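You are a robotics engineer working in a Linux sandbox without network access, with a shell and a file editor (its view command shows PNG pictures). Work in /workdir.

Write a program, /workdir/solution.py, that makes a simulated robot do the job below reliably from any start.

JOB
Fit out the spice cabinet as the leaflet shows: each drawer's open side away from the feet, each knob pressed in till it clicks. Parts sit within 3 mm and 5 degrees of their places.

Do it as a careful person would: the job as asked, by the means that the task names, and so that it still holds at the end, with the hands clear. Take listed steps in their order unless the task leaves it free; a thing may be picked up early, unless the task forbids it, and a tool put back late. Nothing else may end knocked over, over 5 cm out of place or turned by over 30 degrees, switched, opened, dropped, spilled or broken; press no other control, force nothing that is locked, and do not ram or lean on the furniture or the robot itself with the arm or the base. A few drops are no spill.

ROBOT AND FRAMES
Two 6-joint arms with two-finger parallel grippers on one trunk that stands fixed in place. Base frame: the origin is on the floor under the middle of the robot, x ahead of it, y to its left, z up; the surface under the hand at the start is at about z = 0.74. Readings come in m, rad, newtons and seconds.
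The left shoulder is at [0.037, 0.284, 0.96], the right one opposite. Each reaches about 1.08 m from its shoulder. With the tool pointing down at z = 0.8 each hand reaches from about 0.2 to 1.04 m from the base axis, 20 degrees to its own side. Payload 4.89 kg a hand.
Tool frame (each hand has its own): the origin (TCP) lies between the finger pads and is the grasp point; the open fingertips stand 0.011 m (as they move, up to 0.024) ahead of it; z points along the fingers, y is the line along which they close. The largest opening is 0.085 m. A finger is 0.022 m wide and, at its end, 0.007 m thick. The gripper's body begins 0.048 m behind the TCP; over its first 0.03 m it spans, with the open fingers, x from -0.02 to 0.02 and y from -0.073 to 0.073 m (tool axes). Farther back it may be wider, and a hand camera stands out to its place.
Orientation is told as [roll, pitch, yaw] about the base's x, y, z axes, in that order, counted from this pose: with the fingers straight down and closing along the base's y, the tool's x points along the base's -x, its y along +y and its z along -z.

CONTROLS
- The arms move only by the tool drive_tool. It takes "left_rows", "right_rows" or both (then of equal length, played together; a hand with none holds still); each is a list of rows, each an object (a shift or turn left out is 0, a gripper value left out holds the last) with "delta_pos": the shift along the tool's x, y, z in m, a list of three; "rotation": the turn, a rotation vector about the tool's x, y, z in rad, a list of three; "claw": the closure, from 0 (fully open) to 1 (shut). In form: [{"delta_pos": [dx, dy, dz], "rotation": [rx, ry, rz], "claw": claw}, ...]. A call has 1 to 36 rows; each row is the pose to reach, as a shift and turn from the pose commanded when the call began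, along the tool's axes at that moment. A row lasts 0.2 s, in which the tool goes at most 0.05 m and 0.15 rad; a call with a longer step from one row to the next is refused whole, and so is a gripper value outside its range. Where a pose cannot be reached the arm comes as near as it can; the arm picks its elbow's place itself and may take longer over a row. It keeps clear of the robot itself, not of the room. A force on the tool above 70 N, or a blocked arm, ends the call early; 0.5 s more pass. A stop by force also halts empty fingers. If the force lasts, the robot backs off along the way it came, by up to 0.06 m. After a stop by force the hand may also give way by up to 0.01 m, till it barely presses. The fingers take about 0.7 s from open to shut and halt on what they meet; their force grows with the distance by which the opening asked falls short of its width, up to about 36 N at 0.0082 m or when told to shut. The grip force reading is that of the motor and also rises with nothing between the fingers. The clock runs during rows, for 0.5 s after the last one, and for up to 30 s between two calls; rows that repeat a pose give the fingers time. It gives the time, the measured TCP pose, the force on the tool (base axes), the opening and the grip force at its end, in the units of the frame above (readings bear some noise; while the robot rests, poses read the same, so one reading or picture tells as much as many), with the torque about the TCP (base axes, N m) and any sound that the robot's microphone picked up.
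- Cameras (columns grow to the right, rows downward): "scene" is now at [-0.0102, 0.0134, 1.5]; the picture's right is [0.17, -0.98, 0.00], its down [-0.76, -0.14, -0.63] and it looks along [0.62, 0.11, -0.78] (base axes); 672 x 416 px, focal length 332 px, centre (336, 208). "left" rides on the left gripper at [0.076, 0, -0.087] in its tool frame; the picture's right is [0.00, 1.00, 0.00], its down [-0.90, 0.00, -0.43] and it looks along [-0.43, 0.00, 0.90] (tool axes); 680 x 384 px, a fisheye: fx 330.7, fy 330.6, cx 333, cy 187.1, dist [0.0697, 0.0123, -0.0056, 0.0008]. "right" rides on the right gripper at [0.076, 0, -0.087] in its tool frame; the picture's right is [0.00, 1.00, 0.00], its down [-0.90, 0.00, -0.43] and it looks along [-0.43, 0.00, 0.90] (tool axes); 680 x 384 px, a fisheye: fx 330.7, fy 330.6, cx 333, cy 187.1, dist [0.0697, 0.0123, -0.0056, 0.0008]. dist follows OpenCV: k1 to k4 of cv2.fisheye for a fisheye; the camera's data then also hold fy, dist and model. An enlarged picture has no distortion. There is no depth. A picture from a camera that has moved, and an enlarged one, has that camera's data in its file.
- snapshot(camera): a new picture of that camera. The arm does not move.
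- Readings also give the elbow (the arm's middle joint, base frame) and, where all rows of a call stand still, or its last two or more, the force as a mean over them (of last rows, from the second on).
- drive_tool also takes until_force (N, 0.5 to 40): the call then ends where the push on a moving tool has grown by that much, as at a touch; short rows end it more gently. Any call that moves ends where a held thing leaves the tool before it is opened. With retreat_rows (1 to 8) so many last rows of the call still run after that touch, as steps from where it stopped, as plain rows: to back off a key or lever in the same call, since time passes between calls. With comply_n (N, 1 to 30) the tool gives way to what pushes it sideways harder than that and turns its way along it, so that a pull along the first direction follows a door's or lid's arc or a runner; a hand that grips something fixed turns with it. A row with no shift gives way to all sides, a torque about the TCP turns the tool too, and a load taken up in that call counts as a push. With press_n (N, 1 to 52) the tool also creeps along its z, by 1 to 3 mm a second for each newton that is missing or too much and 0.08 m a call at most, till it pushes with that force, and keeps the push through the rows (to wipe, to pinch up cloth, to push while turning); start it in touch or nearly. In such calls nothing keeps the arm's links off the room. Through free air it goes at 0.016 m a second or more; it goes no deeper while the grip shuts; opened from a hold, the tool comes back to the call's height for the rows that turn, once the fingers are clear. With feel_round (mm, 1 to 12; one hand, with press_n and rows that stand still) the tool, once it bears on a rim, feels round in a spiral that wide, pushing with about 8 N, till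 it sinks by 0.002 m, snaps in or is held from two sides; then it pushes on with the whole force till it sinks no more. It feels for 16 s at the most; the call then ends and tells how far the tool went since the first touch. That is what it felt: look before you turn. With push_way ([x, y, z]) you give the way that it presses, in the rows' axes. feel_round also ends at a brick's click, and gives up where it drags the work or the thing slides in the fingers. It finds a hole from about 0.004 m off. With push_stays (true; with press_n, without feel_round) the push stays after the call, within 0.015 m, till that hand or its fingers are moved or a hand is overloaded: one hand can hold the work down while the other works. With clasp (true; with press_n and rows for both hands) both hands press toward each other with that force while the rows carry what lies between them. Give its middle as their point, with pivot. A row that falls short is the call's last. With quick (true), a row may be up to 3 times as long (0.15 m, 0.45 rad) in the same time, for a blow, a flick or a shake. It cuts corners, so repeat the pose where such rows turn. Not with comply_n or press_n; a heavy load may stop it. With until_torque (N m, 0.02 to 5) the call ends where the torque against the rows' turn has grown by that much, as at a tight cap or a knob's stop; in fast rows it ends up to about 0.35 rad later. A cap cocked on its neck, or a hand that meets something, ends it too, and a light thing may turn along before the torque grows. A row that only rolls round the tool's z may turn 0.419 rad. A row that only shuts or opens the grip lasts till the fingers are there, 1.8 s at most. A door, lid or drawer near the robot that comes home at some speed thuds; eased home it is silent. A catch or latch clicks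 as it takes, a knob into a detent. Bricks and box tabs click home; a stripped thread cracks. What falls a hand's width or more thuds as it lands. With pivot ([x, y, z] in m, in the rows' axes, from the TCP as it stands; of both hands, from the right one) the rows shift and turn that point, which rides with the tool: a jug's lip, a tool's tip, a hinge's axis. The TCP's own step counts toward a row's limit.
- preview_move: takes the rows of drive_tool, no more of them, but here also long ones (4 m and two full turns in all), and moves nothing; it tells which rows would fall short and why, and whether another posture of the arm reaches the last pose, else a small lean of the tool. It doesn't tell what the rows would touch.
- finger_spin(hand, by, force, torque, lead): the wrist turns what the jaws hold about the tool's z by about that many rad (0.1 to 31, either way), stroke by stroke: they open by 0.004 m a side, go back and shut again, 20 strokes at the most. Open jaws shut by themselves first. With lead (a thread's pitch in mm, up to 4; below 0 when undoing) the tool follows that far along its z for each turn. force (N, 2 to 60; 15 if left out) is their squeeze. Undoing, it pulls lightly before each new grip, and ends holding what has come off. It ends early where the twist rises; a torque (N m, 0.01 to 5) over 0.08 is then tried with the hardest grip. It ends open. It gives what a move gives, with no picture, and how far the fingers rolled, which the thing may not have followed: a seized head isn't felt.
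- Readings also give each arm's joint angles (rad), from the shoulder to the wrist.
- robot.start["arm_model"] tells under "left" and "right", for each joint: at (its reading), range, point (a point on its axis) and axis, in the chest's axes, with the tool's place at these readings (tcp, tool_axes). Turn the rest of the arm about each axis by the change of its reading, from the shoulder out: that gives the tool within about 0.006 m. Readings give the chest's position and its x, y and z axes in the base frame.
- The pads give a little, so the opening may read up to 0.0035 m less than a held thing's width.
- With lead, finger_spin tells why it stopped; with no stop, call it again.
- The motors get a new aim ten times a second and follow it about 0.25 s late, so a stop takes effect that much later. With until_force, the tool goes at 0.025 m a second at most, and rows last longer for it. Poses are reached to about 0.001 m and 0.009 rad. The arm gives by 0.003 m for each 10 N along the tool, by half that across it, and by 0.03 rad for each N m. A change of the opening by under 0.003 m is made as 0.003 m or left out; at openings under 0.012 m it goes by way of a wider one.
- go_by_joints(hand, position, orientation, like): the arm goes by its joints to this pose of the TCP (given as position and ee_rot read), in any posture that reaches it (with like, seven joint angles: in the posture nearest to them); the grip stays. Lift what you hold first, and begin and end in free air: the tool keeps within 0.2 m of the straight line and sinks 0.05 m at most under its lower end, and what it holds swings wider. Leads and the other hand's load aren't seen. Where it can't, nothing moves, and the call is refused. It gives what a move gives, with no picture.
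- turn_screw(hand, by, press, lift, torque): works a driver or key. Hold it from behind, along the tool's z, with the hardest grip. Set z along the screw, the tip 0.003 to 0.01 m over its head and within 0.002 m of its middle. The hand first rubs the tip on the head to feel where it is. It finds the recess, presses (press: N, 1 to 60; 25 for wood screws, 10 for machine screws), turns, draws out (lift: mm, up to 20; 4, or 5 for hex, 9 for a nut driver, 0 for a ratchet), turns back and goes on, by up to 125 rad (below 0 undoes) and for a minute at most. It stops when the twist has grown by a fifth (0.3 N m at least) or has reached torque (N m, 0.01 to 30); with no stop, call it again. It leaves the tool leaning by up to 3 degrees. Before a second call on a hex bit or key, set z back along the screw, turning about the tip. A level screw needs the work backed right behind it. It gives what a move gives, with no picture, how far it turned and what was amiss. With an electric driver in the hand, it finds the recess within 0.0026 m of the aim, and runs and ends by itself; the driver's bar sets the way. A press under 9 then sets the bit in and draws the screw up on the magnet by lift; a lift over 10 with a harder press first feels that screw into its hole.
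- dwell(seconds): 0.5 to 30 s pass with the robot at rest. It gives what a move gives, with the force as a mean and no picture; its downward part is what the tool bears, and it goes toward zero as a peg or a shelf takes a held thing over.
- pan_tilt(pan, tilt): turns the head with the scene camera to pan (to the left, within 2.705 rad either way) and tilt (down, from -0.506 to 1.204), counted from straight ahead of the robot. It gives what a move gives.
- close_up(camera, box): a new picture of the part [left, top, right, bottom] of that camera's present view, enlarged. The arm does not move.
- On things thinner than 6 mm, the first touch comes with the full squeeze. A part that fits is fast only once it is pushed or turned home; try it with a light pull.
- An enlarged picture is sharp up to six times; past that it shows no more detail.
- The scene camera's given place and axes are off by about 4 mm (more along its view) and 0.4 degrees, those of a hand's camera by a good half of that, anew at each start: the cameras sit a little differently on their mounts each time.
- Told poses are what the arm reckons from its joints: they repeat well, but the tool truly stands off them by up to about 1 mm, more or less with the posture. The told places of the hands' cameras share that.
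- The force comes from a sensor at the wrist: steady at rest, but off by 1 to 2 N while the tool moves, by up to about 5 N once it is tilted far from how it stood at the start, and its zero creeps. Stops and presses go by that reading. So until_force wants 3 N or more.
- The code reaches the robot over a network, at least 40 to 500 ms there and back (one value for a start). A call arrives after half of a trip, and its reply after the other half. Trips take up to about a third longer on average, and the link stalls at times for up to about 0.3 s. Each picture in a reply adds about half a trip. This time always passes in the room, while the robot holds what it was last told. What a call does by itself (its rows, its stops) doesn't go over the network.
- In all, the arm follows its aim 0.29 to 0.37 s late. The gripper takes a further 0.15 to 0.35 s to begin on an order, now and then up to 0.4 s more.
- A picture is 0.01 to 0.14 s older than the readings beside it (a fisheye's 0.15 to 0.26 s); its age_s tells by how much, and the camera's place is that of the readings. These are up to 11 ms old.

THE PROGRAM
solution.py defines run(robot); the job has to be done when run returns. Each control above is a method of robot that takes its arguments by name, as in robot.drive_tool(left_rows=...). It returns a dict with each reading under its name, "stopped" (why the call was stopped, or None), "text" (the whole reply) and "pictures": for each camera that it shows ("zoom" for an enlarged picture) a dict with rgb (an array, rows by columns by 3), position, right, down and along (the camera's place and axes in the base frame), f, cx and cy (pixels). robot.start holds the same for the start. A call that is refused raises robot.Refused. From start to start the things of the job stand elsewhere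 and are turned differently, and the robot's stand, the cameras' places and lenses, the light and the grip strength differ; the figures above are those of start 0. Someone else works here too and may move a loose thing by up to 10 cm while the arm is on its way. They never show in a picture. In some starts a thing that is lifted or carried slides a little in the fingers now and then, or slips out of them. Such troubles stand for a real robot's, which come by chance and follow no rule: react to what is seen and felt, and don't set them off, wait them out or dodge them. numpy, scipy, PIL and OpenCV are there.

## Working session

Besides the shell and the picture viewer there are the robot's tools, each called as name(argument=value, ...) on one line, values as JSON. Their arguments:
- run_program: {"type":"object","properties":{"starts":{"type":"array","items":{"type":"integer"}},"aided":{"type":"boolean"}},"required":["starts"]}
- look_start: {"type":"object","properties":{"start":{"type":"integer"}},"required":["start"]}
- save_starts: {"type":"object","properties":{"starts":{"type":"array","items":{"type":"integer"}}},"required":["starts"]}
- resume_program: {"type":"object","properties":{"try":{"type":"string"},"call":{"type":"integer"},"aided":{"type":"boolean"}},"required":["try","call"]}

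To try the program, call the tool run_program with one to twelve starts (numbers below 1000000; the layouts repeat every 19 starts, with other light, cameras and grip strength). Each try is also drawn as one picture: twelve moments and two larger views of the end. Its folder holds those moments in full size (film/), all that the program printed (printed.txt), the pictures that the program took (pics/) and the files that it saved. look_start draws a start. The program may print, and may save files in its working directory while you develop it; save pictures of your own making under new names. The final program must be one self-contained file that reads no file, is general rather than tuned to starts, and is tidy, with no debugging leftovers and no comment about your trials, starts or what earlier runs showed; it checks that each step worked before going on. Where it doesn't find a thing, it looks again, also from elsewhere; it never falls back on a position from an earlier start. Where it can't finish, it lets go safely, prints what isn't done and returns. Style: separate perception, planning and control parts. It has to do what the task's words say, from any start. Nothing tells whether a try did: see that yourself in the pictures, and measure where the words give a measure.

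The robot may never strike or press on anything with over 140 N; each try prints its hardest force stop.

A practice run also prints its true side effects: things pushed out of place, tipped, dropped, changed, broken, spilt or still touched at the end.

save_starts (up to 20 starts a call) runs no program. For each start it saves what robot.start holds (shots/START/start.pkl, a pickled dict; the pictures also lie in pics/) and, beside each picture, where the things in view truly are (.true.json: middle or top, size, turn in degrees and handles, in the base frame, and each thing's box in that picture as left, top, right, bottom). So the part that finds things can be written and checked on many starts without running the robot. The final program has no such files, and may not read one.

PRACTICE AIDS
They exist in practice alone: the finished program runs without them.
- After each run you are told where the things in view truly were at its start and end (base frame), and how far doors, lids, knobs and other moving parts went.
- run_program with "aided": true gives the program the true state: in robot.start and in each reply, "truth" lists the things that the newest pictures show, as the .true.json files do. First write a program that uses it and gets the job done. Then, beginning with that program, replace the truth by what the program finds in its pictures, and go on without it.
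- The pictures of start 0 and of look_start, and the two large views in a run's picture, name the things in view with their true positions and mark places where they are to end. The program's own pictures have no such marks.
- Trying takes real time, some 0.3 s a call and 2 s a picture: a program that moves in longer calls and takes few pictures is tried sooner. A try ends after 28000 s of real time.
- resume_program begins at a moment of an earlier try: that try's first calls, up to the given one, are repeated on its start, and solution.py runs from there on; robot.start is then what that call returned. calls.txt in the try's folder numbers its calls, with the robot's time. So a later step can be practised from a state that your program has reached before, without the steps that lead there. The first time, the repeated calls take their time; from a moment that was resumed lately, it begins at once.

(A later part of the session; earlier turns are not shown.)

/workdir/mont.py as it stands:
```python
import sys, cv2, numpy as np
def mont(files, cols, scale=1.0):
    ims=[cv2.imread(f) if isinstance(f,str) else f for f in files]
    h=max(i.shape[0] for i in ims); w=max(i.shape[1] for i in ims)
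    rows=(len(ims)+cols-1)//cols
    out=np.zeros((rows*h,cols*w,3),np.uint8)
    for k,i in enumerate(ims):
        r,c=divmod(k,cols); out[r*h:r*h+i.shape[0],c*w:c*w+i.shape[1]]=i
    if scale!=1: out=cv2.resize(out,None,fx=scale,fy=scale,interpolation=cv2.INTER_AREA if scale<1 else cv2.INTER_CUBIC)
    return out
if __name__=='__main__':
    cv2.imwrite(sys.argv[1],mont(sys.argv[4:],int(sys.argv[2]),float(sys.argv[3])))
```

```bash
cd /workdir; cat src/g_control.py
```

```text
# ======================================================================================
# Control
# ======================================================================================

class Mishap(Exception):
    """A step did not work out."""


class Arm:
    """One arm with its hand and camera; its poses are shifted to agree with the other arm's."""

    ROWS = 18
    STEP, STEP_ANGLE = 1.15 * MM, 0.009
    SPIRAL = [np.array([(1, 0, 0), (0, 1, 0), (-1, 0, 0), (0, -1, 0)])[side % 4]
              for side in range(13) for _ in range(side // 2 + 1)]

    def __init__(self, robot, hand):
        self.robot, self.hand = robot, hand
        self.linkage = Linkage(hand, robot.start)
        self.mount = Mount()
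        self.offset = np.eye(4)
        self.reply = robot.start
        self.load, self.transfer, self.clicked = None, None, False

    @property
    def tool(self):
        axes = Rotation.from_euler("xyz", self.reply[self.hand + "_ee_rot"]).as_matrix() @ POINTING_DOWN[:3, :3]
        return self.offset @ pose(self.reply[self.hand + "_position"], axes)

    @property
    def gap(self):
        return self.reply[self.hand + "_finger_gap"]

    @property
    def force(self):
        return np.array(self.reply.get(self.hand + "_mean force", self.reply[self.hand + "_ft_force"]))

    @property
    def held(self):
        """The load, which is known in the tool's frame, as a thing in the room."""
        return Thing(self.load.shape, self.tool @ self.load.frame)

    def drive(self, tools, gap=None, **options):
        """Play one row for each pose; return whether the arm got through without a stop."""
        for first in range(0, len(tools), self.ROWS):
            rows, previous = [], np.eye(4)
            for step in inverse(self.tool) @ np.array(tools[first:first + self.ROWS]):
                far, wide = difference(previous, step)
                count = int(max(far / 0.048, wide / 0.145)) + 1
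                between = inverse(previous) @ step
                for share in np.arange(1, count + 1) / count:
                    row = previous @ pose(share * between[:3, 3]) @ turn(*share * rotation_vector(between))
                    rows.append({"delta_pos": row[:3, 3].tolist(), "rotation": rotation_vector(row).tolist()})
                previous = step
            if gap is not None:
                rows[0]["claw"] = float(np.interp(gap, (0, 0.009, 0.0343, 0.0593, FULL_OPENING), (1, 0.9, 0.6, 0.3, 0)))
            self.reply = self.robot.drive_tool(**{self.hand + "_rows": rows[:36]}, **options)
            self.clicked |= "heard: snap" in self.reply["text"]
            if self.load is not None and self.gap < 0.5 * self.transfer.width:
                raise Mishap(f"the {self.load.shape.name} has slipped from the fingers")
            if self.reply["stopped"]:
                return False
        return True

    def travel(self, goal, things, gap=None):
        """Go to a pose by a clear way."""
        route = plan_route(self.linkage, self.tool, goal, self.gap if gap is None else gap, things, self.load)
        if route is None:
            raise Mishap(f"the {self.hand} arm has no clear way")
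        if not self.drive(route, gap):
            raise Mishap(f"the {self.hand} arm was stopped: {self.reply['stopped']}")
        far, wide = difference(self.tool, goal)
        if far > 6 * MM or wide > 3 * DEG:
            raise Mishap(f"the {self.hand} arm fell short")

    def nudge(self, offset=(0, 0, 0), twist=(0, 0, 0)):
        """Move a little from the pose last commanded, and stand still long enough to feel the force."""
        return self.drive([nudged(self.tool, np.r_[offset, twist])] * 3)

    def settle(self, goal, point=(0, 0, 0)):
        """Bring a point of the tool's frame as near to its place at a pose as the arm's steps allow."""
        for _ in range(4):
            twist = rotation_vector(goal @ inverse(self.tool))
            twist[np.abs(twist) < 0.6 * self.STEP_ANGLE] = 0
            offset = apply(goal, point) - apply(nudged(self.tool, np.r_[0, 0, 0, twist]), point)
            offset[np.abs(offset) < 0.57 * self.STEP] = 0
            if not (twist.any() or offset.any()) or not self.nudge(offset, twist):
                break

    def glide(self, goal, force=None):
        """Go straight to a pose, slowly and only till a touch if a force is given; return whether it got there."""
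        if force is None:
            return self.drive(self.linkage.line(self.tool, goal, 0.015))
        return self.drive(self.linkage.line(self.tool, goal, 4 * MM), until_force=force)

    def set_gap(self, gap):
        self.drive([self.tool], gap)

    def let_go(self):
        """Open the fingers a little and draw them back."""
        self.load = None
        self.set_gap(max(self.transfer.opening, min(FULL_OPENING, self.gap + 6 * MM)))
        self.glide(self.tool @ shift(z=-RUN_UP))

    def feel_in(self, depth):
        """Lower a held part by a length, rubbing it round where it bears on a rim; say if it went in."""
        self.nudge()
        unloaded, spiral, lowered, leaning, steps = self.force, iter(self.SPIRAL), 0.0, False, np.zeros(3)
        while True:
            push = self.force - unloaded
            bearing = push[2] > 1.5 + 0.4 * np.hypot(*push[:2])
            guided = np.sign(push) * (np.abs(push) > (3 if steps[:2].any() else 1.4)) * (1, 1, 0)
            if bearing and leaning:
                rubs = (rub for rub in spiral if rub @ push > -3.5)
                steps = guided if guided.any() and not steps[:2].any() else next(rubs, None)
                if steps is None:
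                    return False
            elif lowered >= depth and not bearing:
                return True
            else:
                steps = guided - UP
                lowered += self.STEP
            leaning = bearing
            if not self.nudge(steps * self.STEP):
                return False

    def picture(self, target, width):
        """An enlarged picture that shows a field of the given width round a point."""
        lens = self.robot.start["pictures"][self.hand]
        local = apply(inverse(self.tool @ CAMERA_ON_TOOL), target)
        aside = np.arctan2(np.hypot(*local[:2]), local[2])
        centre = (lens["cx"], lens["cy"]) + unit(local[:2]) * lens["f"] * aside * (1 + lens["dist"][0] * aside ** 2)
        half = np.clip(lens["f"] * np.arctan(width / 2 / np.linalg.norm(local)), 45, 185)
        size = np.array(lens["rgb"].shape[1::-1])
        centre = np.clip(centre, half, size - half)
        reply = self.robot.close_up(camera=self.hand, box=[int(round(v)) for v in (*centre - half, *centre + half)])
        view = View(reply["pictures"]["zoom"], self.mount, inverse(self.offset) @ self.tool, self.gap)
        view.correction = self.offset
        return view

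    def look(self, target, distance, width, things, toward=UP, spin=None):
        """Go where the camera sees a point from a distance, and take a picture."""
        goal = plan_look(self.linkage, self.tool, target, distance, things, toward, spin)
        if goal is None:
            raise Mishap(f"the {self.hand} camera can't get there")
        self.travel(goal, things, gap=FULL_OPENING)
        return self.picture(target, width)

    @property
    def body(self):
        """The hand and the arm's links as things that may hide others."""
        joints = apply(self.offset, self.linkage.solve(self.tool[None])[1][0])
        links = [Thing(None, frame_along(start, end - start),
                       np.array([box((-55, 55), (-55, 55), (-50, 50 + np.linalg.norm(end - start) / MM))]))
                 for start, end in zip(joints, joints[1:])]
        return links + [Thing(None, self.tool, np.r_[finger_boxes(self.gap), [box((-62, 100), (-45, 45), (-300, -78))]])]

    @property
    def rest(self):
        return shift(0.45, 0.62 * self.linkage.mirror[1, 1], 1.12) @ POINTING_DOWN


class Head:
    """The scene camera."""

    def __init__(self, robot):
        self.robot, self.mount = robot, Mount()
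        self.view = View(robot.start["pictures"]["scene"], self.mount)

    def face(self, target):
        sight = target - self.view.eye
        self.robot.pan_tilt(pan=float(np.arctan2(sight[1], sight[0])),
                            tilt=float(min(1.2, np.arctan2(-sight[2], np.hypot(*sight[:2])))))
        self.view = View(self.robot.snapshot(camera="scene")["pictures"]["scene"], self.mount)
        return self.view

    def picture(self, target, width):
        """An enlarged picture that shows a field of the given width round a point."""
        centre, depth = self.view.project(target)
        half = self.view.size / 2 * np.clip(self.view.focal * width / depth / self.view.size[0], 1 / 6, 1)
        centre = np.clip(centre, half, self.view.size - half)
        reply = self.robot.close_up(camera="scene", box=[int(round(v)) for v in (*centre - half, *centre + half)])
        return View(reply["pictures"]["zoom"], self.mount)
```

```bash
cd /workdir; cat src/h_job.py
```

```text
# ======================================================================================
# The job
# ======================================================================================

class Job:
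    """Looks over the table, then fits the parts one by one and checks each."""

    TRIES = 8
    HOVER = 15 * MM

    def __init__(self, robot):
        self.robot = robot
        self.arms = {hand: Arm(robot, hand) for hand in HANDS}
        self.head = Head(robot)
        self.scene, self.trouble_spot = None, None
        self.unseen = [Thing(MAT, shift(0.6, 0, 0.85), np.array([box((-400, 400), (-700, 700), (-110, 0))]))]

    # ---- Getting about ----

    def obstacles(self, but=None):
        return self.unseen + (self.scene.things(but) if self.scene else [])

    def park(self, arm):
        if difference(arm.tool, arm.rest)[0] > 0.02:
            arm.travel(arm.rest, self.obstacles())

    def use(self, arm):
        """The arm, once the other one is out of its way."""
        for other in self.arms.values():
            if other is not arm:
                self.park(other)
        return arm

    def arms_for(self, point):
        """Both arms, the one on the point's side of the carcass first."""
        hands = HANDS if point[1] > self.scene.carcass.frame[1, 3] else HANDS[::-1]
        return [self.arms[hand] for hand in hands]

    def look(self, arm, target, distance, width, toward=UP, spin=None):
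        return self.use(arm).look(target, distance, width, self.obstacles(), toward, spin)

    def looks(self, target, distance, width, directions):
        """Pictures of a point from as many of the directions as a hand can get to."""
        views = []
        for toward in directions:
            for arm in self.arms_for(target):
                try:
                    views.append(self.look(arm, target, distance, width, toward))
                    break
                except Mishap as mishap:
                    print(mishap)
        return views

    # ---- Looking ----

    def get_bearings(self):
        """Find the carcass and the things round it, and bring all three cameras into agreement on it."""
        for arm in self.arms.values():
            arm.glide(shift(z=max(0, 1.1 - arm.tool[2, 3])) @ arm.tool)
            self.park(arm)
        for x, y in ((0.6, 0), (0.6, 0.3), (0.6, -0.3), (0.85, 0)):
            self.head.face(np.array([x, y, MAT_LEVEL]))
            rough = find_carcass(self.head.picture(np.array([x, y, MAT_LEVEL]), 1.4))
            if rough is not None:
                break
        else:
            raise Mishap("the carcass is not in sight")
        self.scene = Scene(rough)
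        self.head.face(rough[:3, 3])
        self.scene.fixtures = find_fixtures(self.scene.carcass, self.head.picture(rough[:3, 3] + [0.05, 0, 0], 1.05), [])
        seen_at = np.array([self.calibrate(arm, rough) for arm in self.arms.values()])
        carcass = pose(seen_at[:, :3, 3].mean(0)) @ turn(z=np.angle(np.exp(1j * np.array(
            [heading(frame) for frame in seen_at])).sum()))
        self.scene.carcass.frame = carcass
        for arm, frame in zip(self.arms.values(), seen_at):
            arm.offset = pose(carcass[:3, 3] - frame[:3, 3])
            self.park(arm)
        near, wide = self.head.picture(carcass[:3, 3], 0.4), self.head.picture(carcass[:3, 3] + [0.05, 0, 0], 1.05)
        calibrate([near, wide], carcass, spreads(0.1, 0.02), spreads(5, 0.4))
        learn_grey(wide, carcass)
        views = self.overviews([(-0.09, 0.29), (0.19, 0.29), (0.2, 0.04), (-0.16, 0.04),
                                (-0.17, -0.1), (0.15, -0.29), (-0.12, -0.36)])
        self.scene.fixtures = find_fixtures(self.scene.carcass, wide, views) or self.scene.fixtures
        self.scene.update(views)
        self.scene.add_holders()
        self.unseen = []

    def calibrate(self, arm, rough):
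        """Learn how an arm's camera sits from views of the carcass; return the carcass's pose as it sees it."""
        side, views = arm.linkage.mirror[1, 1], []
        for spin, lean, distance in ((-90, 0.45, 0.3), (0, 0.45, 0.34), (90, 0.45, 0.3), (150, 0, 0.24), (90, 0, 0.42)):
            toward = apply(turn(z=side * spin * DEG) @ turn(y=-lean), UP)
            views.append(self.look(arm, rough[:3, 3], distance, max(0.33, 1.1 * distance), toward, side * spin * DEG))
        frame = fit(CARCASS, rough, views[:1], spreads((10, 10, 2), (0.2, 0.2, 1)))
        frame = calibrate(views, pose(frame[:3, 3]) @ turn(z=heading(frame)), spreads(10, (0.05, 0.05, 2)), spreads(3, 0.25))
        learn_grey(views[-1], frame)
        if support(CARCASS, frame, views) < 0.5:
            raise Mishap(f"the {arm.hand} camera does not make out the carcass")
        return frame

    def overviews(self, spots, toward=UP):
        """Pictures from high over some spots of the table, given from the carcass's middle."""
        return [view for x, y in spots
                for view in self.looks(apply(self.scene.carcass.frame, (x, y, -CARCASS_DEPTH)), 0.42, 0.5, [toward])]

    def check_carcass(self):
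        """See whether the carcass has been shifted, and look for it anew if it is gone."""
        screens = [thing for arm in self.arms.values() for thing in arm.body + ([arm.held] if arm.load else [])]
        view = self.head.picture(self.scene.carcass.middle, 0.42)
        view.screens = screens
        if not self.scene.follow_carcass(view):
            frame = find_carcass(self.head.picture(self.scene.carcass.middle, 0.8))
            if frame is not None:
                self.scene.move_carcass(frame)
                self.scene.follow_carcass(view)

    def search(self):
        """Look over the whole table again, from other places than before."""
        lean = unit(np.r_[RANDOM.uniform(-0.3, 0.3, 2), 1])
        spots = np.array([(-0.15, 0.36), (0.17, 0.36), (0.17, 0.08), (-0.2, 0.08),
                          (-0.2, -0.08), (0.17, -0.08), (0.17, -0.36), (-0.15, -0.36)])
        self.scene.update(self.overviews(spots + RANDOM.uniform(-0.04, 0.04, 2), lean))

    def look_round(self, point):
        """Look for what has gone from a point, or has fallen there."""
        x, y = apply(inverse(self.scene.carcass.frame), point)[:2]
        self.scene.update(self.overviews([(x, y)], unit([-0.25, 0, 1])) + self.overviews([(x, y)], unit([0.25, 0, 1])), point)

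    def examine(self, part):
        """Look at a loose part from two sides or more; return what is truly there, or None."""
        across = part.frame[:3, 0] if abs(part.frame[2, 0]) < 0.7 else part.frame[:3, 1]
        across, size, place, views, thing = unit(across * [1, 1, 0]), part.shape.radius, part.middle, [], None
        for lean in (0.5, 0.85):
            views += self.looks(place, 0.17 + size, 0.12 + 2 * size, [unit(UP + side * lean * across) for side in (1, -1)])
            self.scene.update(views, place)
            found = [thing for thing in self.scene.loose if thing.shape.colour == part.shape.colour
                     and np.linalg.norm(thing.middle - place) < 0.5 * size + 5 * MM]
            thing = min(found, key=lambda thing: np.linalg.norm(thing.middle - place), default=None)
            if thing is None or views and self.scene.refine(thing, views):
                break
        return thing if views else None

    def inspect(self, seat):
        """The part as it is seen in its seat, or None."""
        screens = self.scene.screens()
        for toward in (UP, unit([-0.3, 0.3, 1])):
            views = self.looks(seat.top, 0.2, 0.3, [toward])
            if views:
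                part = Thing(seat.shape, fit(seat.shape, seat.frame, views, spreads((1, 1, 0.1), (0.2, 0.2, 0.5)), screens))
                part.belief = plausibility(part, views, screens)
                if part.belief > 0.6:
                    return part
        return None

    # ---- Choosing ----

    def plan(self, part, seat, but=None):
        """The arm and the transfer that bring a part straight to its seat, or None."""
        plans = []
        for arm in self.arms_for(part.middle):
            transfer = plan_fitting(arm.linkage, part, seat.frame, self.obstacles(but or part))
            if transfer is not None:
                plans.append((arm, transfer))
                if transfer.cost < 3:
                    break
        return min(plans, key=lambda plan: plan[1].cost, default=None)

    def choose(self, seat):
        """The loose part that looks easiest to fit at a seat, or None."""
        def effort(part):
            plan = self.plan(part, seat) if part.shape is seat.shape else None
            return (8 if plan is None else plan[1].cost) + 15 * (1 - part.belief) + 5 * part.mishaps

        kinds = SHELVES if seat.shape in SHELVES else (seat.shape,)
        return min((part for part in self.scene.loose if part.shape in kinds), key=effort, default=None)

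    # ---- Handling ----

    def take(self, arm, part, transfer):
        """Grip a loose part and lift it."""
        shape, others = part.shape, self.scene.screens(part)
        self.use(arm).travel(part.frame @ transfer.grip @ shift(z=-RUN_UP), self.obstacles(), gap=transfer.opening)
        arm.transfer, arm.clicked, self.trouble_spot = transfer, False, part.middle
        views = [arm.picture(part.middle, 0.03 + 2.4 * shape.radius)]
        part.frame = fit(shape, part.frame, views, spreads((1, 1, 0.5), 0.7), others)
        if support(shape, part.frame, views, others) < 0.45:
            raise Mishap(f"the {shape.name} is no longer where it was")
        grasp = part.frame @ transfer.grip
        arm.glide(grasp, force=8)
        if difference(arm.tool, grasp)[0] > 3 * MM:
            arm.glide(grasp @ shift(z=-RUN_UP))
            raise Mishap(f"the fingers met something on their way to the {shape.name}")
        arm.settle(grasp)
        off = inverse(arm.tool) @ grasp
        arm.set_gap(0)
        if not -4 * MM < arm.gap - transfer.width < 3 * MM:
            arm.let_go()
            raise Mishap(f"the fingers did not get hold of the {shape.name}")
        self.scene.loose.remove(part)
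        arm.load = Thing(shape, shift(off[0, 3], 0, off[2, 3]) @ turn(y=rotation_vector(off)[1]) @ inverse(transfer.grip))
        if not arm.glide(shift(z=30 * MM) @ arm.tool):
            raise Mishap(f"the {shape.name} did not come up: {arm.reply['stopped']}")

    def measure(self, arm, anchor):
        """Find where the load sits in the hand; return the correction that a thing near it gives for the hand's pose."""
        part, screens = arm.held, self.scene.screens(anchor)
        self.check_carcass()
        near = arm.picture(part.middle - self.HOVER * UP, 0.1 + 2 * part.shape.radius)
        far = self.head.picture(part.middle - self.HOVER * UP, 0.15 + 2 * part.shape.radius)
        far.screens = arm.body
        correction = align(near, anchor, screens + [part])
        align(far, anchor, screens + [part])
        tool = correction @ arm.tool
        part = in_hand(Thing(part.shape, tool @ arm.load.frame), [near, far], tool, self.scene.screens())
        if part.belief < 0.35:
            raise Mishap(f"the {part.shape.name} is not seen in the hand")
        arm.load.frame = inverse(tool) @ part.frame
        return correction

    def insert(self, arm, seat):
        """Bring the held part over its seat, feel it in, lower it and let it go; return how high it then stands."""
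        load, release, likeness = arm.load, arm.transfer.release, inverse(seat.frame) @ arm.transfer.goal
        foot = apply(seat.frame, load.shape.corners)[:, 2].min()
        depth = seat.anchor.frame[2, 3] - foot
        nose = apply(inverse(arm.transfer.goal), np.r_[seat.frame[:2, 3], foot])
        lead, entry, slack = np.array((3, 3.6, 3) if load.shape is KNOB else (7, 9, 12)) * MM

        def tool_at(height):
            return inverse(correction) @ shift(z=height) @ seat.frame @ likeness @ inverse(load.frame)

        def height():
            return arm.tool[2, 3] - tool_at(0)[2, 3]

        correction = np.eye(4)
        for _ in range(5):
            for _ in range(3):
                arm.travel(tool_at(depth + self.HOVER), self.obstacles())
                correction = self.measure(arm, seat.anchor)
                far, wide = difference(arm.tool, tool_at(depth + self.HOVER))
                if far < 3 * MM and wide < 2 * DEG:
                    break
            arm.glide(tool_at(depth + lead))
            arm.settle(tool_at(depth + lead), apply(load.frame, nose))
            if arm.feel_in(lead + entry):
                arm.glide(shift(z=(release or -3 * MM) - height()) @ arm.tool, force=10)
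                proud = height()
                if proud < release + slack:
                    arm.let_go()
                    return proud
            arm.glide(shift(z=depth + self.HOVER - height()) @ arm.tool)
        raise Mishap(f"the {load.shape.name} does not go in")

    def put_down(self, arm):
        """Set the held part down on the mat, at its transfer's goal."""
        goal, shape = arm.transfer.goal, arm.load.shape
        arm.travel(shift(z=25 * MM) @ goal @ inverse(arm.load.frame), self.obstacles())
        view = arm.picture(arm.held.middle, 0.03 + 2.4 * shape.radius)
        arm.load.frame = inverse(arm.tool) @ in_hand(arm.held, [view], arm.tool, []).frame
        arm.glide(shift(z=8 * MM) @ goal @ inverse(arm.load.frame))
        arm.glide(shift(z=arm.transfer.release or -2 * MM) @ goal @ inverse(arm.load.frame), force=4)
        self.scene.loose.append(arm.held)
        arm.let_go()

    def stage(self, part, seat):
        """Lay a part that can't be fitted from where it is somewhere better."""
        for arm in self.arms_for(part.middle):
            transfer = plan_staging(arm.linkage, part, self.scene, lambda laid: self.plan(laid, seat, part) is not None)
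            if transfer is not None:
                self.take(arm, part, transfer)
                return self.put_down(arm)
        raise Mishap(f"there is no way to take the {part.shape.name}")

    def press(self, arm, seat, proud, force):
        """Push a part home with the shut fingers; return how far its top then stands over where it should."""
        tool = plan_press(arm.linkage, arm.tool, seat.top, self.obstacles())
        arm.travel(shift(z=proud + 10 * MM) @ tool, self.obstacles() + [Thing(seat.shape, shift(z=proud) @ seat.frame)], gap=0)
        arm.glide(shift(z=-12 * MM) @ tool, force=force)
        height = arm.tool[2, 3] - tool[2, 3]
        arm.glide(shift(z=RUN_UP) @ arm.tool)
        return height

    def finish(self, arm, seat, proud):
        """Press a part that stands in its seat home, and see that it is there."""
        shape, self.trouble_spot = seat.shape, seat.top
        for force in (35, 40) if shape is KNOB else (12, 25):
            proud = self.press(arm, seat, max(proud, 0) + 3 * MM, force)
            if proud < 1 * MM and (arm.clicked or shape is not KNOB):
                break
        if proud < -5 * MM:
            raise Mishap(f"the {shape.name} is not in its seat")
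        if proud > 1.5 * MM:
            self.scene.loose.append(Thing(shape, shift(z=proud) @ seat.frame))
            raise Mishap(f"the {shape.name} stands proud")
        seat.part = self.inspect(seat) or Thing(shape, seat.frame)
        self.scene.fitted.append(seat.part)

    # ---- Putting things right ----

    def unload(self, arm):
        """Put what a hand still holds down on a free spot, or else straight below."""
        arm.set_gap(0)
        transfer = plan_staging(arm.linkage, arm.held, self.scene, lambda laid: True, arm.transfer)
        if transfer is not None:
            arm.transfer = transfer
            return self.put_down(arm)
        arm.glide(shift(z=-0.2) @ arm.tool, force=4)
        self.trouble_spot = arm.held.middle
        arm.let_go()

    def recover(self):
        """After a mishap: empty the hands and lift them; return whether one had a load."""
        loaded = [arm for arm in self.arms.values() if arm.load is not None]
        for arm in loaded:
            try:
                self.trouble_spot = None
                self.unload(arm)
            except Mishap as mishap:
                print(mishap)
                if arm.load is not None:
                    self.trouble_spot, gone = arm.held.middle, arm.gap < 0.5 * arm.transfer.width
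                    if not gone:
                        arm.glide(shift(z=-0.2) @ arm.tool, force=4)
                        arm.let_go()
                    arm.load = None
        for arm in self.arms.values():
            if arm.tool[2, 3] < 0.95:
                arm.glide(shift(z=0.96 - arm.tool[2, 3]) @ arm.tool)
        return bool(loaded)

    # ---- The work ----

    def attempt(self, seat):
        """Take one step toward filling a seat: look for a part, lay it better, or fit it."""
        part = self.choose(seat)
        if part is None:
            return self.search()
        part.mishaps += 1
        self.trouble_spot = part.middle
        part = self.examine(part)
        if part is None:
            raise Mishap(f"the {seat.shape.name} is not where it was seen")
        if part.shape is seat.shape:
            plan = self.plan(part, seat)
            if plan is None:
                return self.stage(part, seat)
            arm, transfer = plan
            self.take(arm, part, transfer)
            self.finish(arm, seat, self.insert(arm, seat))

    def fill(self, seat):
        """Try some times to fit a part at a seat."""
        for _ in range(self.TRIES):
            if seat.part is not None:
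                return
            try:
                self.attempt(seat)
            except (Mishap, self.robot.Refused) as mishap:
                print(mishap)
                if self.recover() and self.inspect(seat):
                    self.finish(self.arms_for(seat.top)[0], seat, 5 * MM)
                elif self.trouble_spot is not None:
                    self.look_round(self.trouble_spot)

    def steps(self):
        """The leaflet's steps, each a list of seats."""
        for places in (SHELF_PLACES, PARTITION_PLACES, DRAWER_PLACES):
            seats = [Seat(shape, self.scene.carcass, place) for shape, place in places]
            yield seats
        yield [Seat(KNOB, seat.part, np.eye(4)) for seat in seats[1:] + seats[:1]]

    def assemble(self):
        for seats in self.steps():
            for seat in seats + seats:
                self.fill(seat)
            if any(seat.part is None for seat in seats):
                return

    def run(self):
        try:
            self.get_bearings()
            self.assemble()
        except (Mishap, self.robot.Refused) as mishap:
            print(mishap)
            self.recover()
        for arm in self.arms.values():
            self.park(arm)
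        fitted = [thing.shape for thing in self.scene.fitted] if self.scene else []
        missing = [f"{count - fitted.count(shape)} x {shape.name}" for shape, count in KIT.items() if fitted.count(shape) < count]
        print("Not fitted: " + ", ".join(missing) if missing else "The cabinet is fitted out.")


def run(robot):
    Job(robot).run()
```

```bash
cd /workdir; cat ed.py tr.sh res.sh lg.py pic.py; ls runs; ls runs/016_start5 runs/016_start5/film
```

```text
def sub(f,a,b,n=1):
    f=f if '.' in f else __import__('glob').glob(f'/workdir/src/{f}_*.py')[0]
    s=open(f).read(); assert s.count(a)>=1,(f,a); open(f,'w').write(s.replace(a,b) if n==0 else s.replace(a,b,n))
def between(f,a,b,new):
    f=f if '.' in f else __import__('glob').glob(f'/workdir/src/{f}_*.py')[0]
    s=open(f).read(); i=s.index(a); j=s.index(b,i+1) if b else len(s); open(f,'w').write(s[:i]+new+s[j:])
#!/bin/bash
# tr.sh run [from] [to] : compact trace
awk -v a=${2:-0} -v b=${3:-99999} '{ if (match($0,/^\[[0-9]+\]/)) n=substr($0,2,RLENGTH-2)+0; if (n>=a && n<=b) print }' runs/$1/trace.txt | grep -v "glide f1[02] \|^      \(gone\|new\) knob" | cut -c1-${W:-260}
#!/bin/bash
# res.sh run n [extra.py]
cd /workdir; ./build.sh ${3:-x0.py}
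python - <<PY >> solution.py
import pickle,base64
d=pickle.load(open('runs/$1/state$2.pkl','rb')); d['n']=$2
for p in d['start']['pictures'].values(): p['rgb']=getattr(p['rgb'],'shape',p['rgb'])
print('STATE=%r'%base64.b64encode(pickle.dumps(d)))
PY
from core import *
import pickle,time,sys
from mont import mont
NAMES={s.name:s for s in list(KIT)+[CARCASS,MAT,RACK,LEAFLET]}; NAMES['holder']=HOLDERS[PARTITION]; NAMES[None]=None
PAL=np.array([(0,0,0),(0,0,200),(0,160,220),(255,80,0),(255,255,255),(120,120,120),(60,0,60)],np.uint8)
def things_of(l): return [Thing(NAMES[n],f,b) for n,f,b in l]
def view_of(d):
    m=Mount(); vars(m).update(d['mount'])
    v=View(dict(d['pic'],rgb=cv2.imdecode(d['pic']['rgb'],1)),m,d['tool'],d['gap']); v.correction=d['correction']; v.screens=things_of(d['screens']); v.hand=d['hand']; v.n=d['n']
    return v
def scene_of(d):
    S=Scene(d['carcass']); S.fixtures=things_of(d['fixtures']); S.loose=things_of(d['loose']); S.fitted=things_of(d['fitted']); return S
def log(run): return pickle.load(open(f'runs/{run}/log.pkl','rb'))
def entry(run,tag,n):
    e=[e for e in log(run) if e['tag']==tag and e['n']==n][0]
    return [view_of(v) for v in e['views']],things_of(e['things']),scene_of(e['scene']),e
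def draw(v,things,img=None,col=(0,255,0)):
    img=v.rgb[:,:,::-1].copy() if img is None else img
    for t in things:
        if not len(t.shape.edges) and t.shape is not KNOB: continue
        p=apply(t.frame,t.shape.outline(apply(inverse(t.frame),v.eye))[0])
        px,d=v.project(p)
        for x,y in px[v.inside(px)&~v.hidden(p)]: img[int(y+.5),int(x+.5)]=col; img[min(int(y+1.5),len(img)-1),int(x+.5)]=col
    return img
def mm(v,n=1): return str(np.round(np.asarray(v)*1000,n).tolist()).replace(' ','')
if __name__=='__main__':
    tiles=[]
    for spec in sys.argv[2:]:
        tag,n=spec.split(':'); V,T,S,e=entry(sys.argv[1],tag,int(n))
        for v in V:
            im=draw(v,T if T else S.loose+S.fitted); h,w=im.shape[:2]
            tiles.append(cv2.copyMakeBorder(im,0,max(0,680-h),0,max(0,680-w),0)[:680,:680])
    k=min(len(tiles),2 if len(tiles)<=4 else 3 if len(tiles)<=6 else 4)
    cv2.imwrite('tmp/v.png',mont(tiles,k,min(1,1360/680/k)))
import sys,glob,cv2,json,numpy as np
from mont import mont
def path(run,n):
    calls=[l.split() for l in open(f'runs/{run}/calls.txt') if l[0].isdigit()]
    return calls,sorted(glob.glob(f'runs/{run}/pics/*_zoom.png'))
def pic(run,n):
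    calls,files=path(run,n)
    k=[int(c[0]) for c in calls if c[3]=='close_up']
    return files[len(files)-len(k)+k.index(n)]
if __name__=='__main__':
    tiles=[]
    for s in sys.argv[1:]:
        run,n=s.split(':'); f=pic(run,int(n)); print(f); im=cv2.imread(f); h,w=im.shape[:2]
        tiles.append(cv2.copyMakeBorder(im,0,max(0,680-h),0,max(0,680-w),0)[:680,:680])
    k=min(len(tiles),2 if len(tiles)<=4 else 3 if len(tiles)<=6 else 4)
    cv2.imwrite('tmp/v.png',mont(tiles,k,min(1,1200/680/k)))
002_start1
003_start0
004_start0
005_start0
006_start10
006_start18
006_start2
006_start4
006_start6
006_start9
007_start0
008_start0
009_start0
010_start0
011_start1
011_start10
011_start12
011_start14
011_start16
011_start2
011_start3
011_start4
011_start5
011_start6
011_start7
011_start9
012_start1
013_start1
014_start1
015_start0
015_start2
015_start3
016_start4
016_start5
016_start6
016_start7
016_start8
016_start9
runs/016_start5:
calls.txt
film
film.png
log.pkl
pics
printed.txt
solution.py
state137.pkl
state179.pkl
state217.pkl
state258.pkl
state280.pkl
state299.pkl
state318.pkl
state336.pkl
state355.pkl
state373.pkl
state393.pkl
state412.pkl
state453.pkl
state493.pkl
state533.pkl
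state554.pkl
state57.pkl
state596.pkl
state636.pkl
state653.pkl
state672.pkl
state692.pkl
state712.pkl
state732.pkl
state750.pkl
state770.pkl
state97.pkl
trace.txt

runs/016_start5/film:
00_0s.png
01_35s.png
02_91s.png
03_167s.png
04_260s.png
05_362s.png
06_589s.png
07_906s.png
08_1135s.png
09_1329s.png
10_1672s.png
11_1862s.png
```

```bash
cd /workdir; W=200 ./tr.sh 016_start5 250 460 | head -120; cat runs/016_start5/printed.txt | head -30
```

```text
[255]    pressed 0.2
[258]    inspect partition [537.0,34.0,790.0] tilt0.0 b0.94 ~partition e[0.1,0.8,0.3] tilt0 dyaw0.2 [0.8,1.2,0.0][-0.0,0.0,0.1]
[258] ATTEMPT long drawer [424.3,0.4,834.3] cpu86
[262]  update 1s
[262]  refine True long drawer [375.0,264.0,788.0] tilt0.4 b0.90 ~long spice d e[0.0,-0.7,1.4] tilt0 dyaw0.1 [0.75, 0.08]
[262]  take left c1.8 w51 pick0(cam+0.0) place0 rel8.0
[267]    taken gap50.8 refit [-0.2,0.7,-1.0][-0.1,-0.5,0.0] off [-0.4,0.0,-0.3][0.0,-0.1,0.0]
[268]    ! drive_tool stopped in row 6 (left hand): the held thing left the tool; the commanded pose is now the measured one ['stopped in row 6 (left hand): the held thing left the tool; the commanded
[268] MISHAP in insert the long drawer has slipped from the fingers
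[268]  RECOVER
[268]  UNLOAD
[269]    ! drive_tool  ['heard: thud'] [('heard', 'thud')]
[269] MISHAP in unload the long drawer has slipped from the fingers
[275]    inspect None 
[275]  LOOK_ROUND [387.0,198.0,905.0]
[280]  update 0s
[280] ATTEMPT long drawer [424.3,0.4,834.3] cpu88
[280]  SEARCH
[299]  update 36s 
[299] ATTEMPT long drawer [424.3,0.4,834.3] cpu125
[299]  SEARCH
[318]  update 29s 
[318] ATTEMPT long drawer [424.3,0.4,834.3] cpu155
[318]  SEARCH
[336]  update 37s
[336] ATTEMPT long drawer [424.3,0.4,834.3] cpu193
[336]  SEARCH
[355]  update 35s
[355] ATTEMPT long drawer [424.3,0.4,834.3] cpu229
[355]  SEARCH
[373]  update 26s 
[373] ATTEMPT long drawer [424.3,0.4,834.3] cpu256
[373]  SEARCH
[393]  update 36s 
[393] ATTEMPT long drawer [424.3,0.4,834.3] cpu294
[393]  SEARCH
[412]  update 35s 
[412] ATTEMPT small drawer [536.4,-63.4,834.3] cpu330
[417]  update 1s
[417]  refine True small drawer [575.0,276.0,788.0] tilt0.1 b0.89 ~small spice  e[-0.1,0.5,1.1] tilt0 dyaw-1.1 [0.7, -0.02]
[417]  take left c1.1 w60 pick0(cam-0.0) place0 rel8.0
[424]    taken gap60.8 refit [0.4,0.4,-0.2][-0.0,0.4,1.0] off [-0.3,0.0,-0.3][0.0,-0.2,0.0]
[428]    align left [0.5,-0.0,0.0][0.0,0.0,-0.0] sup1.00 n 63
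[428]    align scene [0.1,0.1,-0.0][0.0,-0.0,-0.0] sup0.98 n 107
[428]    in_hand [0.4,0.7,0.3][-0.3,0.5,-0.1] small drawer [535.0,-63.0,879.0] tilt0.7 b0.98 ~small spice  e[0.2,0.1,0.1] tilt0 dyaw0.2 ['0.98', '0.93']
[444]    feel True 15 ..-1>0.3,0.0,0.4 ..-1>0.2,0.3,0.1 ..-1>0.2,0.2,0.0 ..-1>0.2,0.4,0.1 ..-1>0.2,0.4,-0.0 ..-1>0.3,0.6,-0.2 ..-1>0.2,1.3,1.2 ..-1>0.1,0.7,0.3 ..-1>0.1,0.5,0.3 ..-1>0.1,0.3,0.2 ..-1>0
[450]    pressed -1.3
[453]    inspect small drawer [537.0,-64.0,796.0] tilt0.0 b0.98 ~small spice  e[0.1,0.3,0.8] tilt0 dyaw-0.0 [0.6,-0.3,-0.0][0.0,0.0,-0.1]
[453] ATTEMPT small drawer [536.3,64.5,834.3] cpu332
[459]  update 1s
[459]  refine True small drawer [666.0,71.0,779.0] tilt0.3 b0.96 ~small spice  e[-0.7,1.4,1.0] tilt0 dyaw-0.4 [0.84, -0.02]
[459]  take left c1.0 w60 pick0(cam+0.0) place0 rel8.0
the long drawer has slipped from the fingers
the long drawer has slipped from the fingers
the medium drawer did not come up: stopped in row 3 (left hand): the held thing left the tool; the commanded pose is now the measured one
the medium drawer has slipped from the fingers
Not fitted: 1 x long drawer, 6 x knob
```

View /workdir/runs/016_start5/film.png

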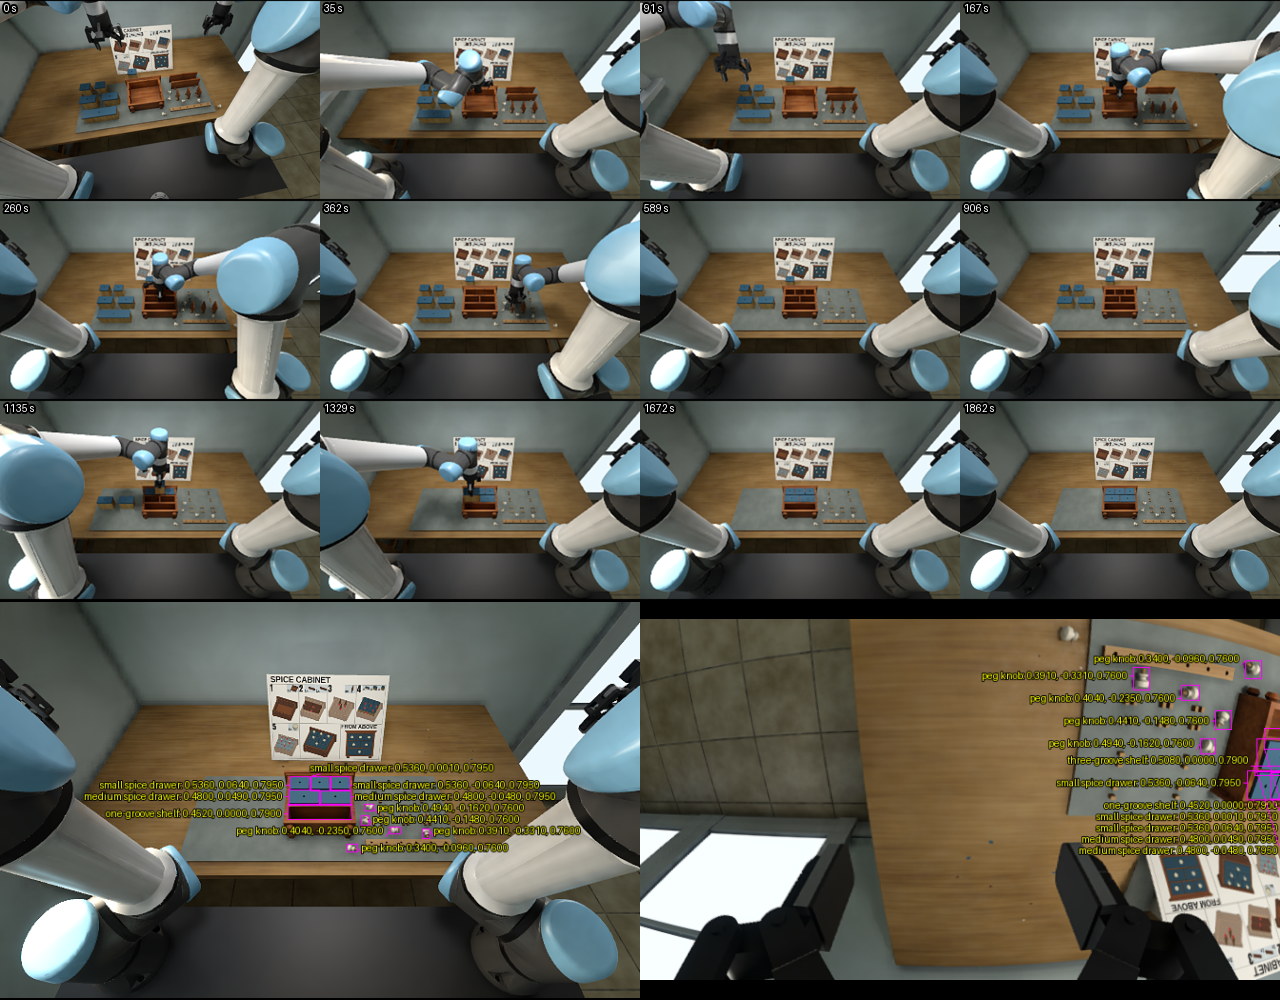

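```bash
cd /workdir; cat runs/016_start7/printed.txt | sort | uniq -c; grep -n "ATTEMPT knob" runs/016_start7/trace.txt | head -1; N=$(grep "ATTEMPT knob" runs/016_start7/trace.txt | head -1 | sed 's/\[\([0-9]*\)\].*/\1/'); awk -v a=$N '{ if (match($0,/^\[[0-9]+\]/)) n=substr($0,2,RLENGTH-2)+0; if (n>=a) print }' runs/016_start7/trace.txt | grep -v "align\|feel \|glide f" | cut -c1-170 | head -130
```

```text
      1 Not fitted: 2 x knob
      1 the fingers did not get hold of the knob
     36 the knob is not where it was seen
191:[491] ATTEMPT knob [686.7,-14.4,855.8] cpu159
[491]    inspect medium drawer [630.0,98.0,796.0] tilt0.0 b0.88 ~medium spice e[0.3,-0.1,-0.2] tilt0 dyaw0.0 [0.7,-0.1,0.0][0.0,0.0,-0.2]
[491] ATTEMPT knob [686.7,-14.4,855.8] cpu159
[496]  update 1s 
      gone knob [540.0,-389.0,750.0] tilt74.6 b0.18
[496] MISHAP in attempt the knob is not where it was seen
[496]  RECOVER
[497]  LOOK_ROUND [539.0,-390.0,750.0]
[501]  update 1s 
      new knob [538.0,-389.0,749.0] tilt79.2 b0.91
[501] ATTEMPT knob [686.7,-14.4,855.8] cpu162
[505]  update 3s 
      gone knob [540.0,-389.0,749.0] tilt74.3 b0.52
[505] MISHAP in attempt the knob is not where it was seen
[505]  RECOVER
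[506]  LOOK_ROUND [538.0,-389.0,749.0]
[510]  update 2s 
      gone knob [481.0,-149.0,765.0] tilt88.2 b0.74 ~peg knob e[-0.7,-2.1,5.4] tilt93 dyaw-174.0 
      new knob [538.0,-389.0,751.0] tilt78.8 b0.93
[510] ATTEMPT knob [686.7,-14.4,855.8] cpu169
[514]  update 3s 
      gone knob [540.0,-390.0,749.0] tilt74.7 b0.68
[514] MISHAP in attempt the knob is not where it was seen
[514]  RECOVER
[515]  LOOK_ROUND [538.0,-389.0,751.0]
[519]  update 2s 
      new knob [538.0,-389.0,749.0] tilt79.3 b0.91 
      new knob [478.0,-146.0,759.0] tilt92.8 b0.81 ~peg knob e[-3.8,1.3,-0.6] tilt93 dyaw9.7
[519] ATTEMPT knob [686.7,-14.4,855.8] cpu175
[523]  update 3s 
      gone knob [540.0,-390.0,749.0] tilt74.5 b0.73 
      new knob [540.0,-390.0,749.0] tilt74.7 b0.74
[523]  refine True knob [540.0,-390.0,749.0] tilt74.4 b0.73
[523]  take right c1.9 w21 pick44(cam-0.7) place30 rel3.0
[529]    taken gap20.8 refit [-0.6,0.3,0.4][-0.2,0.0,-0.0] off [-0.1,0.0,-0.0][0.0,-0.0,-0.0]
[534]    in_hand [1.0,0.0,-0.1][0.2,-3.5,0.1] knob [688.0,-16.0,864.0] tilt3.7 b0.95 ['0.95', '0.00']
[538]    in_hand [-0.4,-0.1,-0.1][-0.7,1.0,-0.5] knob [687.0,-14.0,864.0] tilt1.1 b0.93 ['0.93', '0.00']
[552]    ! drive_tool  ['heard: snap'] [('heard', 'snap')]
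[553]    pressed -0.4
[555]    inspect knob [687.0,-13.0,841.0] tilt0.0 b1.00 [0.1,1.1,0.0][-0.0,0.0,0.0]
[555] ATTEMPT knob [684.9,114.6,855.8] cpu180
[560]  update 1s 
      gone knob [582.0,-198.0,761.0] tilt94.7 b0.62 ~peg knob e[1.1,1.3,1.4] tilt93 dyaw6.8
[560]  refine True knob [598.0,-109.0,760.0] tilt94.5 b0.91 ~peg knob e[0.1,-0.5,0.3] tilt94 dyaw170.1
[560]  take right c3.8 w21 pick49(cam+0.8) place45 rel3.0
[565]    taken gap20.8 refit [0.1,-0.3,0.0][-0.7,-1.3,0.3] off [0.6,0.0,0.3][0.0,0.1,0.0]
[570]    in_hand [-0.9,0.3,0.3][-0.0,-0.1,0.0] knob [684.0,115.0,864.0] tilt0.1 b0.81 ~peg knob e[-0.2,0.7,0.9] tilt1 dyaw74.2 ['0.81', '0.95']
[584]    ! drive_tool  ['heard: snap'] [('heard', 'snap')]
[585]    pressed -0.1
[589]    inspect knob [686.0,115.0,841.0] tilt0.0 b1.00 ~peg knob e[-0.3,0.7,0.2] tilt0 dyaw-57.6 [0.7,0.1,0.0][-0.0,0.0,-0.0]
[589] ATTEMPT knob [686.4,50.6,855.8] cpu183
[594]  update 2s 
      new knob [582.0,-207.0,760.0] tilt47.4 b0.82 ~peg knob e[1.2,-8.2,0.4] tilt93 dyaw1.8
[594]  refine True knob [677.0,-101.0,761.0] tilt94.5 b0.99 ~peg knob e[0.0,-0.3,0.7] tilt93 dyaw10.7
[594]  take right c2.9 w21 pick50(cam+0.8) place45 rel3.0
[600]    taken gap20.8 refit [-0.4,-0.2,-0.5][-1.3,-0.9,-0.0] off [-0.7,0.0,-0.2][0.0,-0.2,0.0]
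[605]    in_hand [-0.1,-0.8,-0.2][0.5,-0.2,-0.5] knob [687.0,50.0,865.0] tilt0.9 b0.82 ~peg knob e[0.5,1.4,0.2] tilt2 dyaw123.8 ['0.82', '0.00']
[621]    ! drive_tool  ['heard: snap'] [('heard', 'snap')]
[622]    pressed -0.4
[625]    inspect knob [687.0,52.0,841.0] tilt0.0 b1.00 ~peg knob e[0.6,1.1,0.2] tilt0 dyaw78.1 [0.2,1.3,0.0][-0.0,0.0,0.0]
[625] ATTEMPT knob [630.5,1.4,855.9] cpu187
[630]  update 1s 
      gone knob [578.0,-211.0,754.0] tilt51.7 b0.14 ~peg knob e[-2.7,-12.0,-5.5] tilt93 dyaw7.5
[630] MISHAP in attempt the knob is not where it was seen
[630]  RECOVER
[631]  LOOK_ROUND [582.0,-207.0,760.0]
[635]  update 1s 
      new knob [581.0,-199.0,761.0] tilt90.6 b0.94 ~peg knob e[0.1,0.5,1.0] tilt93 dyaw6.7
[635] ATTEMPT knob [630.5,1.4,855.9] cpu189
[639]  update 1s 
      gone knob [483.0,-147.0,761.0] tilt93.5 b0.60 ~peg knob e[1.2,-0.0,1.2] tilt93 dyaw10.0
[639] MISHAP in attempt the knob is not where it was seen
[639]  RECOVER
[640]  LOOK_ROUND [482.0,-148.0,761.0]
[644]  update 3s 
      new knob [481.0,-147.0,763.0] tilt97.9 b0.85 ~peg knob e[-1.0,0.3,2.9] tilt93 dyaw9.5
[644] ATTEMPT knob [630.5,1.4,855.9] cpu193
[648]  update 3s 
      gone knob [582.0,-198.0,761.0] tilt93.3 b0.71 ~peg knob e[1.3,1.2,0.5] tilt93 dyaw6.7 
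      new knob [582.0,-198.0,760.0] tilt94.0 b0.71 ~peg knob e[1.3,1.2,0.5] tilt93 dyaw6.9
[648]  refine True knob [582.0,-198.0,760.0] tilt94.0 b0.71 ~peg knob e[1.3,1.2,0.5] tilt93 dyaw6.9
[648]  take right c3.9 w24 pick4(cam-0.1) place3 rel0.0
[653]    taken gap20.8 refit [-0.3,0.1,-0.3][-1.5,0.4,0.2] off [-0.2,0.0,-0.5][0.0,0.0,0.0]
[656]    in_hand [1.1,0.2,-1.7][1.3,-4.0,-2.7] knob [581.0,249.0,788.0] tilt97.3 b0.47 ~peg knob e[0.4,3.4,1.5] tilt93 dyaw-13.2 ['0.47']
[660]    put down knob [579.0,250.0,761.0] tilt93.1 b1.00
[660] ATTEMPT knob [630.5,1.4,855.9] cpu198
[670]  update 3s 
      gone knob [579.0,250.0,761.0] tilt94.5 b0.38 ~peg knob e[0.5,3.0,0.7] tilt94 dyaw-11.3
[670] MISHAP in attempt the knob is not where it was seen
[670]  RECOVER
[671]  LOOK_ROUND [579.0,250.0,761.0]
[675]  update 3s 
      gone knob [496.0,-11.0,759.0] tilt91.2 b0.84 ~peg knob e[-0.6,-1.9,-1.2] tilt93 dyaw170.9 
      new knob [496.0,-11.0,759.0] tilt91.9 b0.88 ~peg knob e[-0.6,-1.8,-1.0] tilt93 dyaw171.0 
      new knob [579.0,246.0,760.0] tilt92.0 b0.93 ~peg knob e[-0.1,-0.9,0.2] tilt94 dyaw7.2
[675] ATTEMPT knob [630.5,1.4,855.9] cpu205
[679]  update 1s
[679]  refine True knob [579.0,247.0,761.0] tilt94.1 b0.91 ~peg knob e[0.1,0.1,0.8] tilt94 dyaw7.0
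[679]  take left c2.8 w21 pick49(cam+0.8) place45 rel3.0
[685]    taken gap20.8 refit [0.1,-0.0,-0.6][0.5,-1.1,0.1] off [0.1,0.0,-0.0][0.0,-0.0,0.0]
[690]    in_hand [-1.2,1.7,1.2][-0.3,-1.2,0.3] knob [631.0,0.0,864.0] tilt1.2 b0.90 ~peg knob e[0.3,-0.9,0.4] tilt1 dyaw119.3 ['0.90', '1.00']
[703]    ! drive_tool  ['heard: snap'] [('heard', 'snap')]
[704]    pressed -0.1
[707]    inspect knob [630.0,2.0,841.0] tilt0.0 b1.00 ~peg knob e[0.3,-1.0,0.3] tilt0 dyaw-167.6 [-0.2,0.6,0.0][-0.0,-0.0,-0.0]
[707] ATTEMPT knob [630.5,98.0,855.9] cpu208
[712]  update 1s 
      gone knob [498.0,-9.0,761.0] tilt93.9 b0.29 ~peg knob e[1.2,-0.8,1.1] tilt93 dyaw170.6
[712] MISHAP in attempt the knob is not where it was seen
[712]  RECOVER
[713]  LOOK_ROUND [496.0,-11.0,759.0]
[718]  update 1s 
      new knob [497.0,-9.0,760.0] tilt92.9 b0.93 ~peg knob e[0.2,-0.9,0.3] tilt93 dyaw170.6
[718] ATTEMPT knob [630.5,98.0,855.9] cpu210
[723]  update 3s 
      gone knob [498.0,-9.0,761.0] tilt93.6 b0.85 ~peg knob e[0.6,-0.7,1.5] tilt93 dyaw170.4 
      new knob [498.0,-9.0,761.0] tilt93.6 b0.85 ~peg knob e[0.6,-0.7,1.5] tilt93 dyaw170.4
[723]  refine True knob [498.0,-9.0,761.0] tilt93.6 b0.85 ~peg knob e[0.6,-0.7,1.5] tilt93 dyaw170.4
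[723]  take right c3.8 w28 pick13(cam+0.2) place13 rel0.0
[730] MISHAP in take the fingers did not get hold of the knob
[730]  RECOVER
[731]  LOOK_ROUND [498.0,-9.0,761.0]
[736]  update 3s 
      gone knob [492.0,-12.0,763.0] tilt91.7 b0.51 ~peg knob e[3.2,-5.1,5.0] tilt76 dyaw-116.4 
      new knob [489.0,-7.0,761.0] tilt89.1 b0.85 ~peg knob e[-0.4,-0.3,3.2] tilt76 dyaw26.1
[736] ATTEMPT knob [630.5,98.0,855.9] cpu218
[740]  update 0s 
      gone knob [483.0,-147.0,761.0] tilt93.6 b0.36 ~peg knob e[1.0,-0.3,0.5] tilt93 dyaw9.7
[740] MISHAP in attempt the knob is not where it was seen
[740]  RECOVER
[741]  LOOK_ROUND [481.0,-147.0,763.0]
[745]  update 1s 
```

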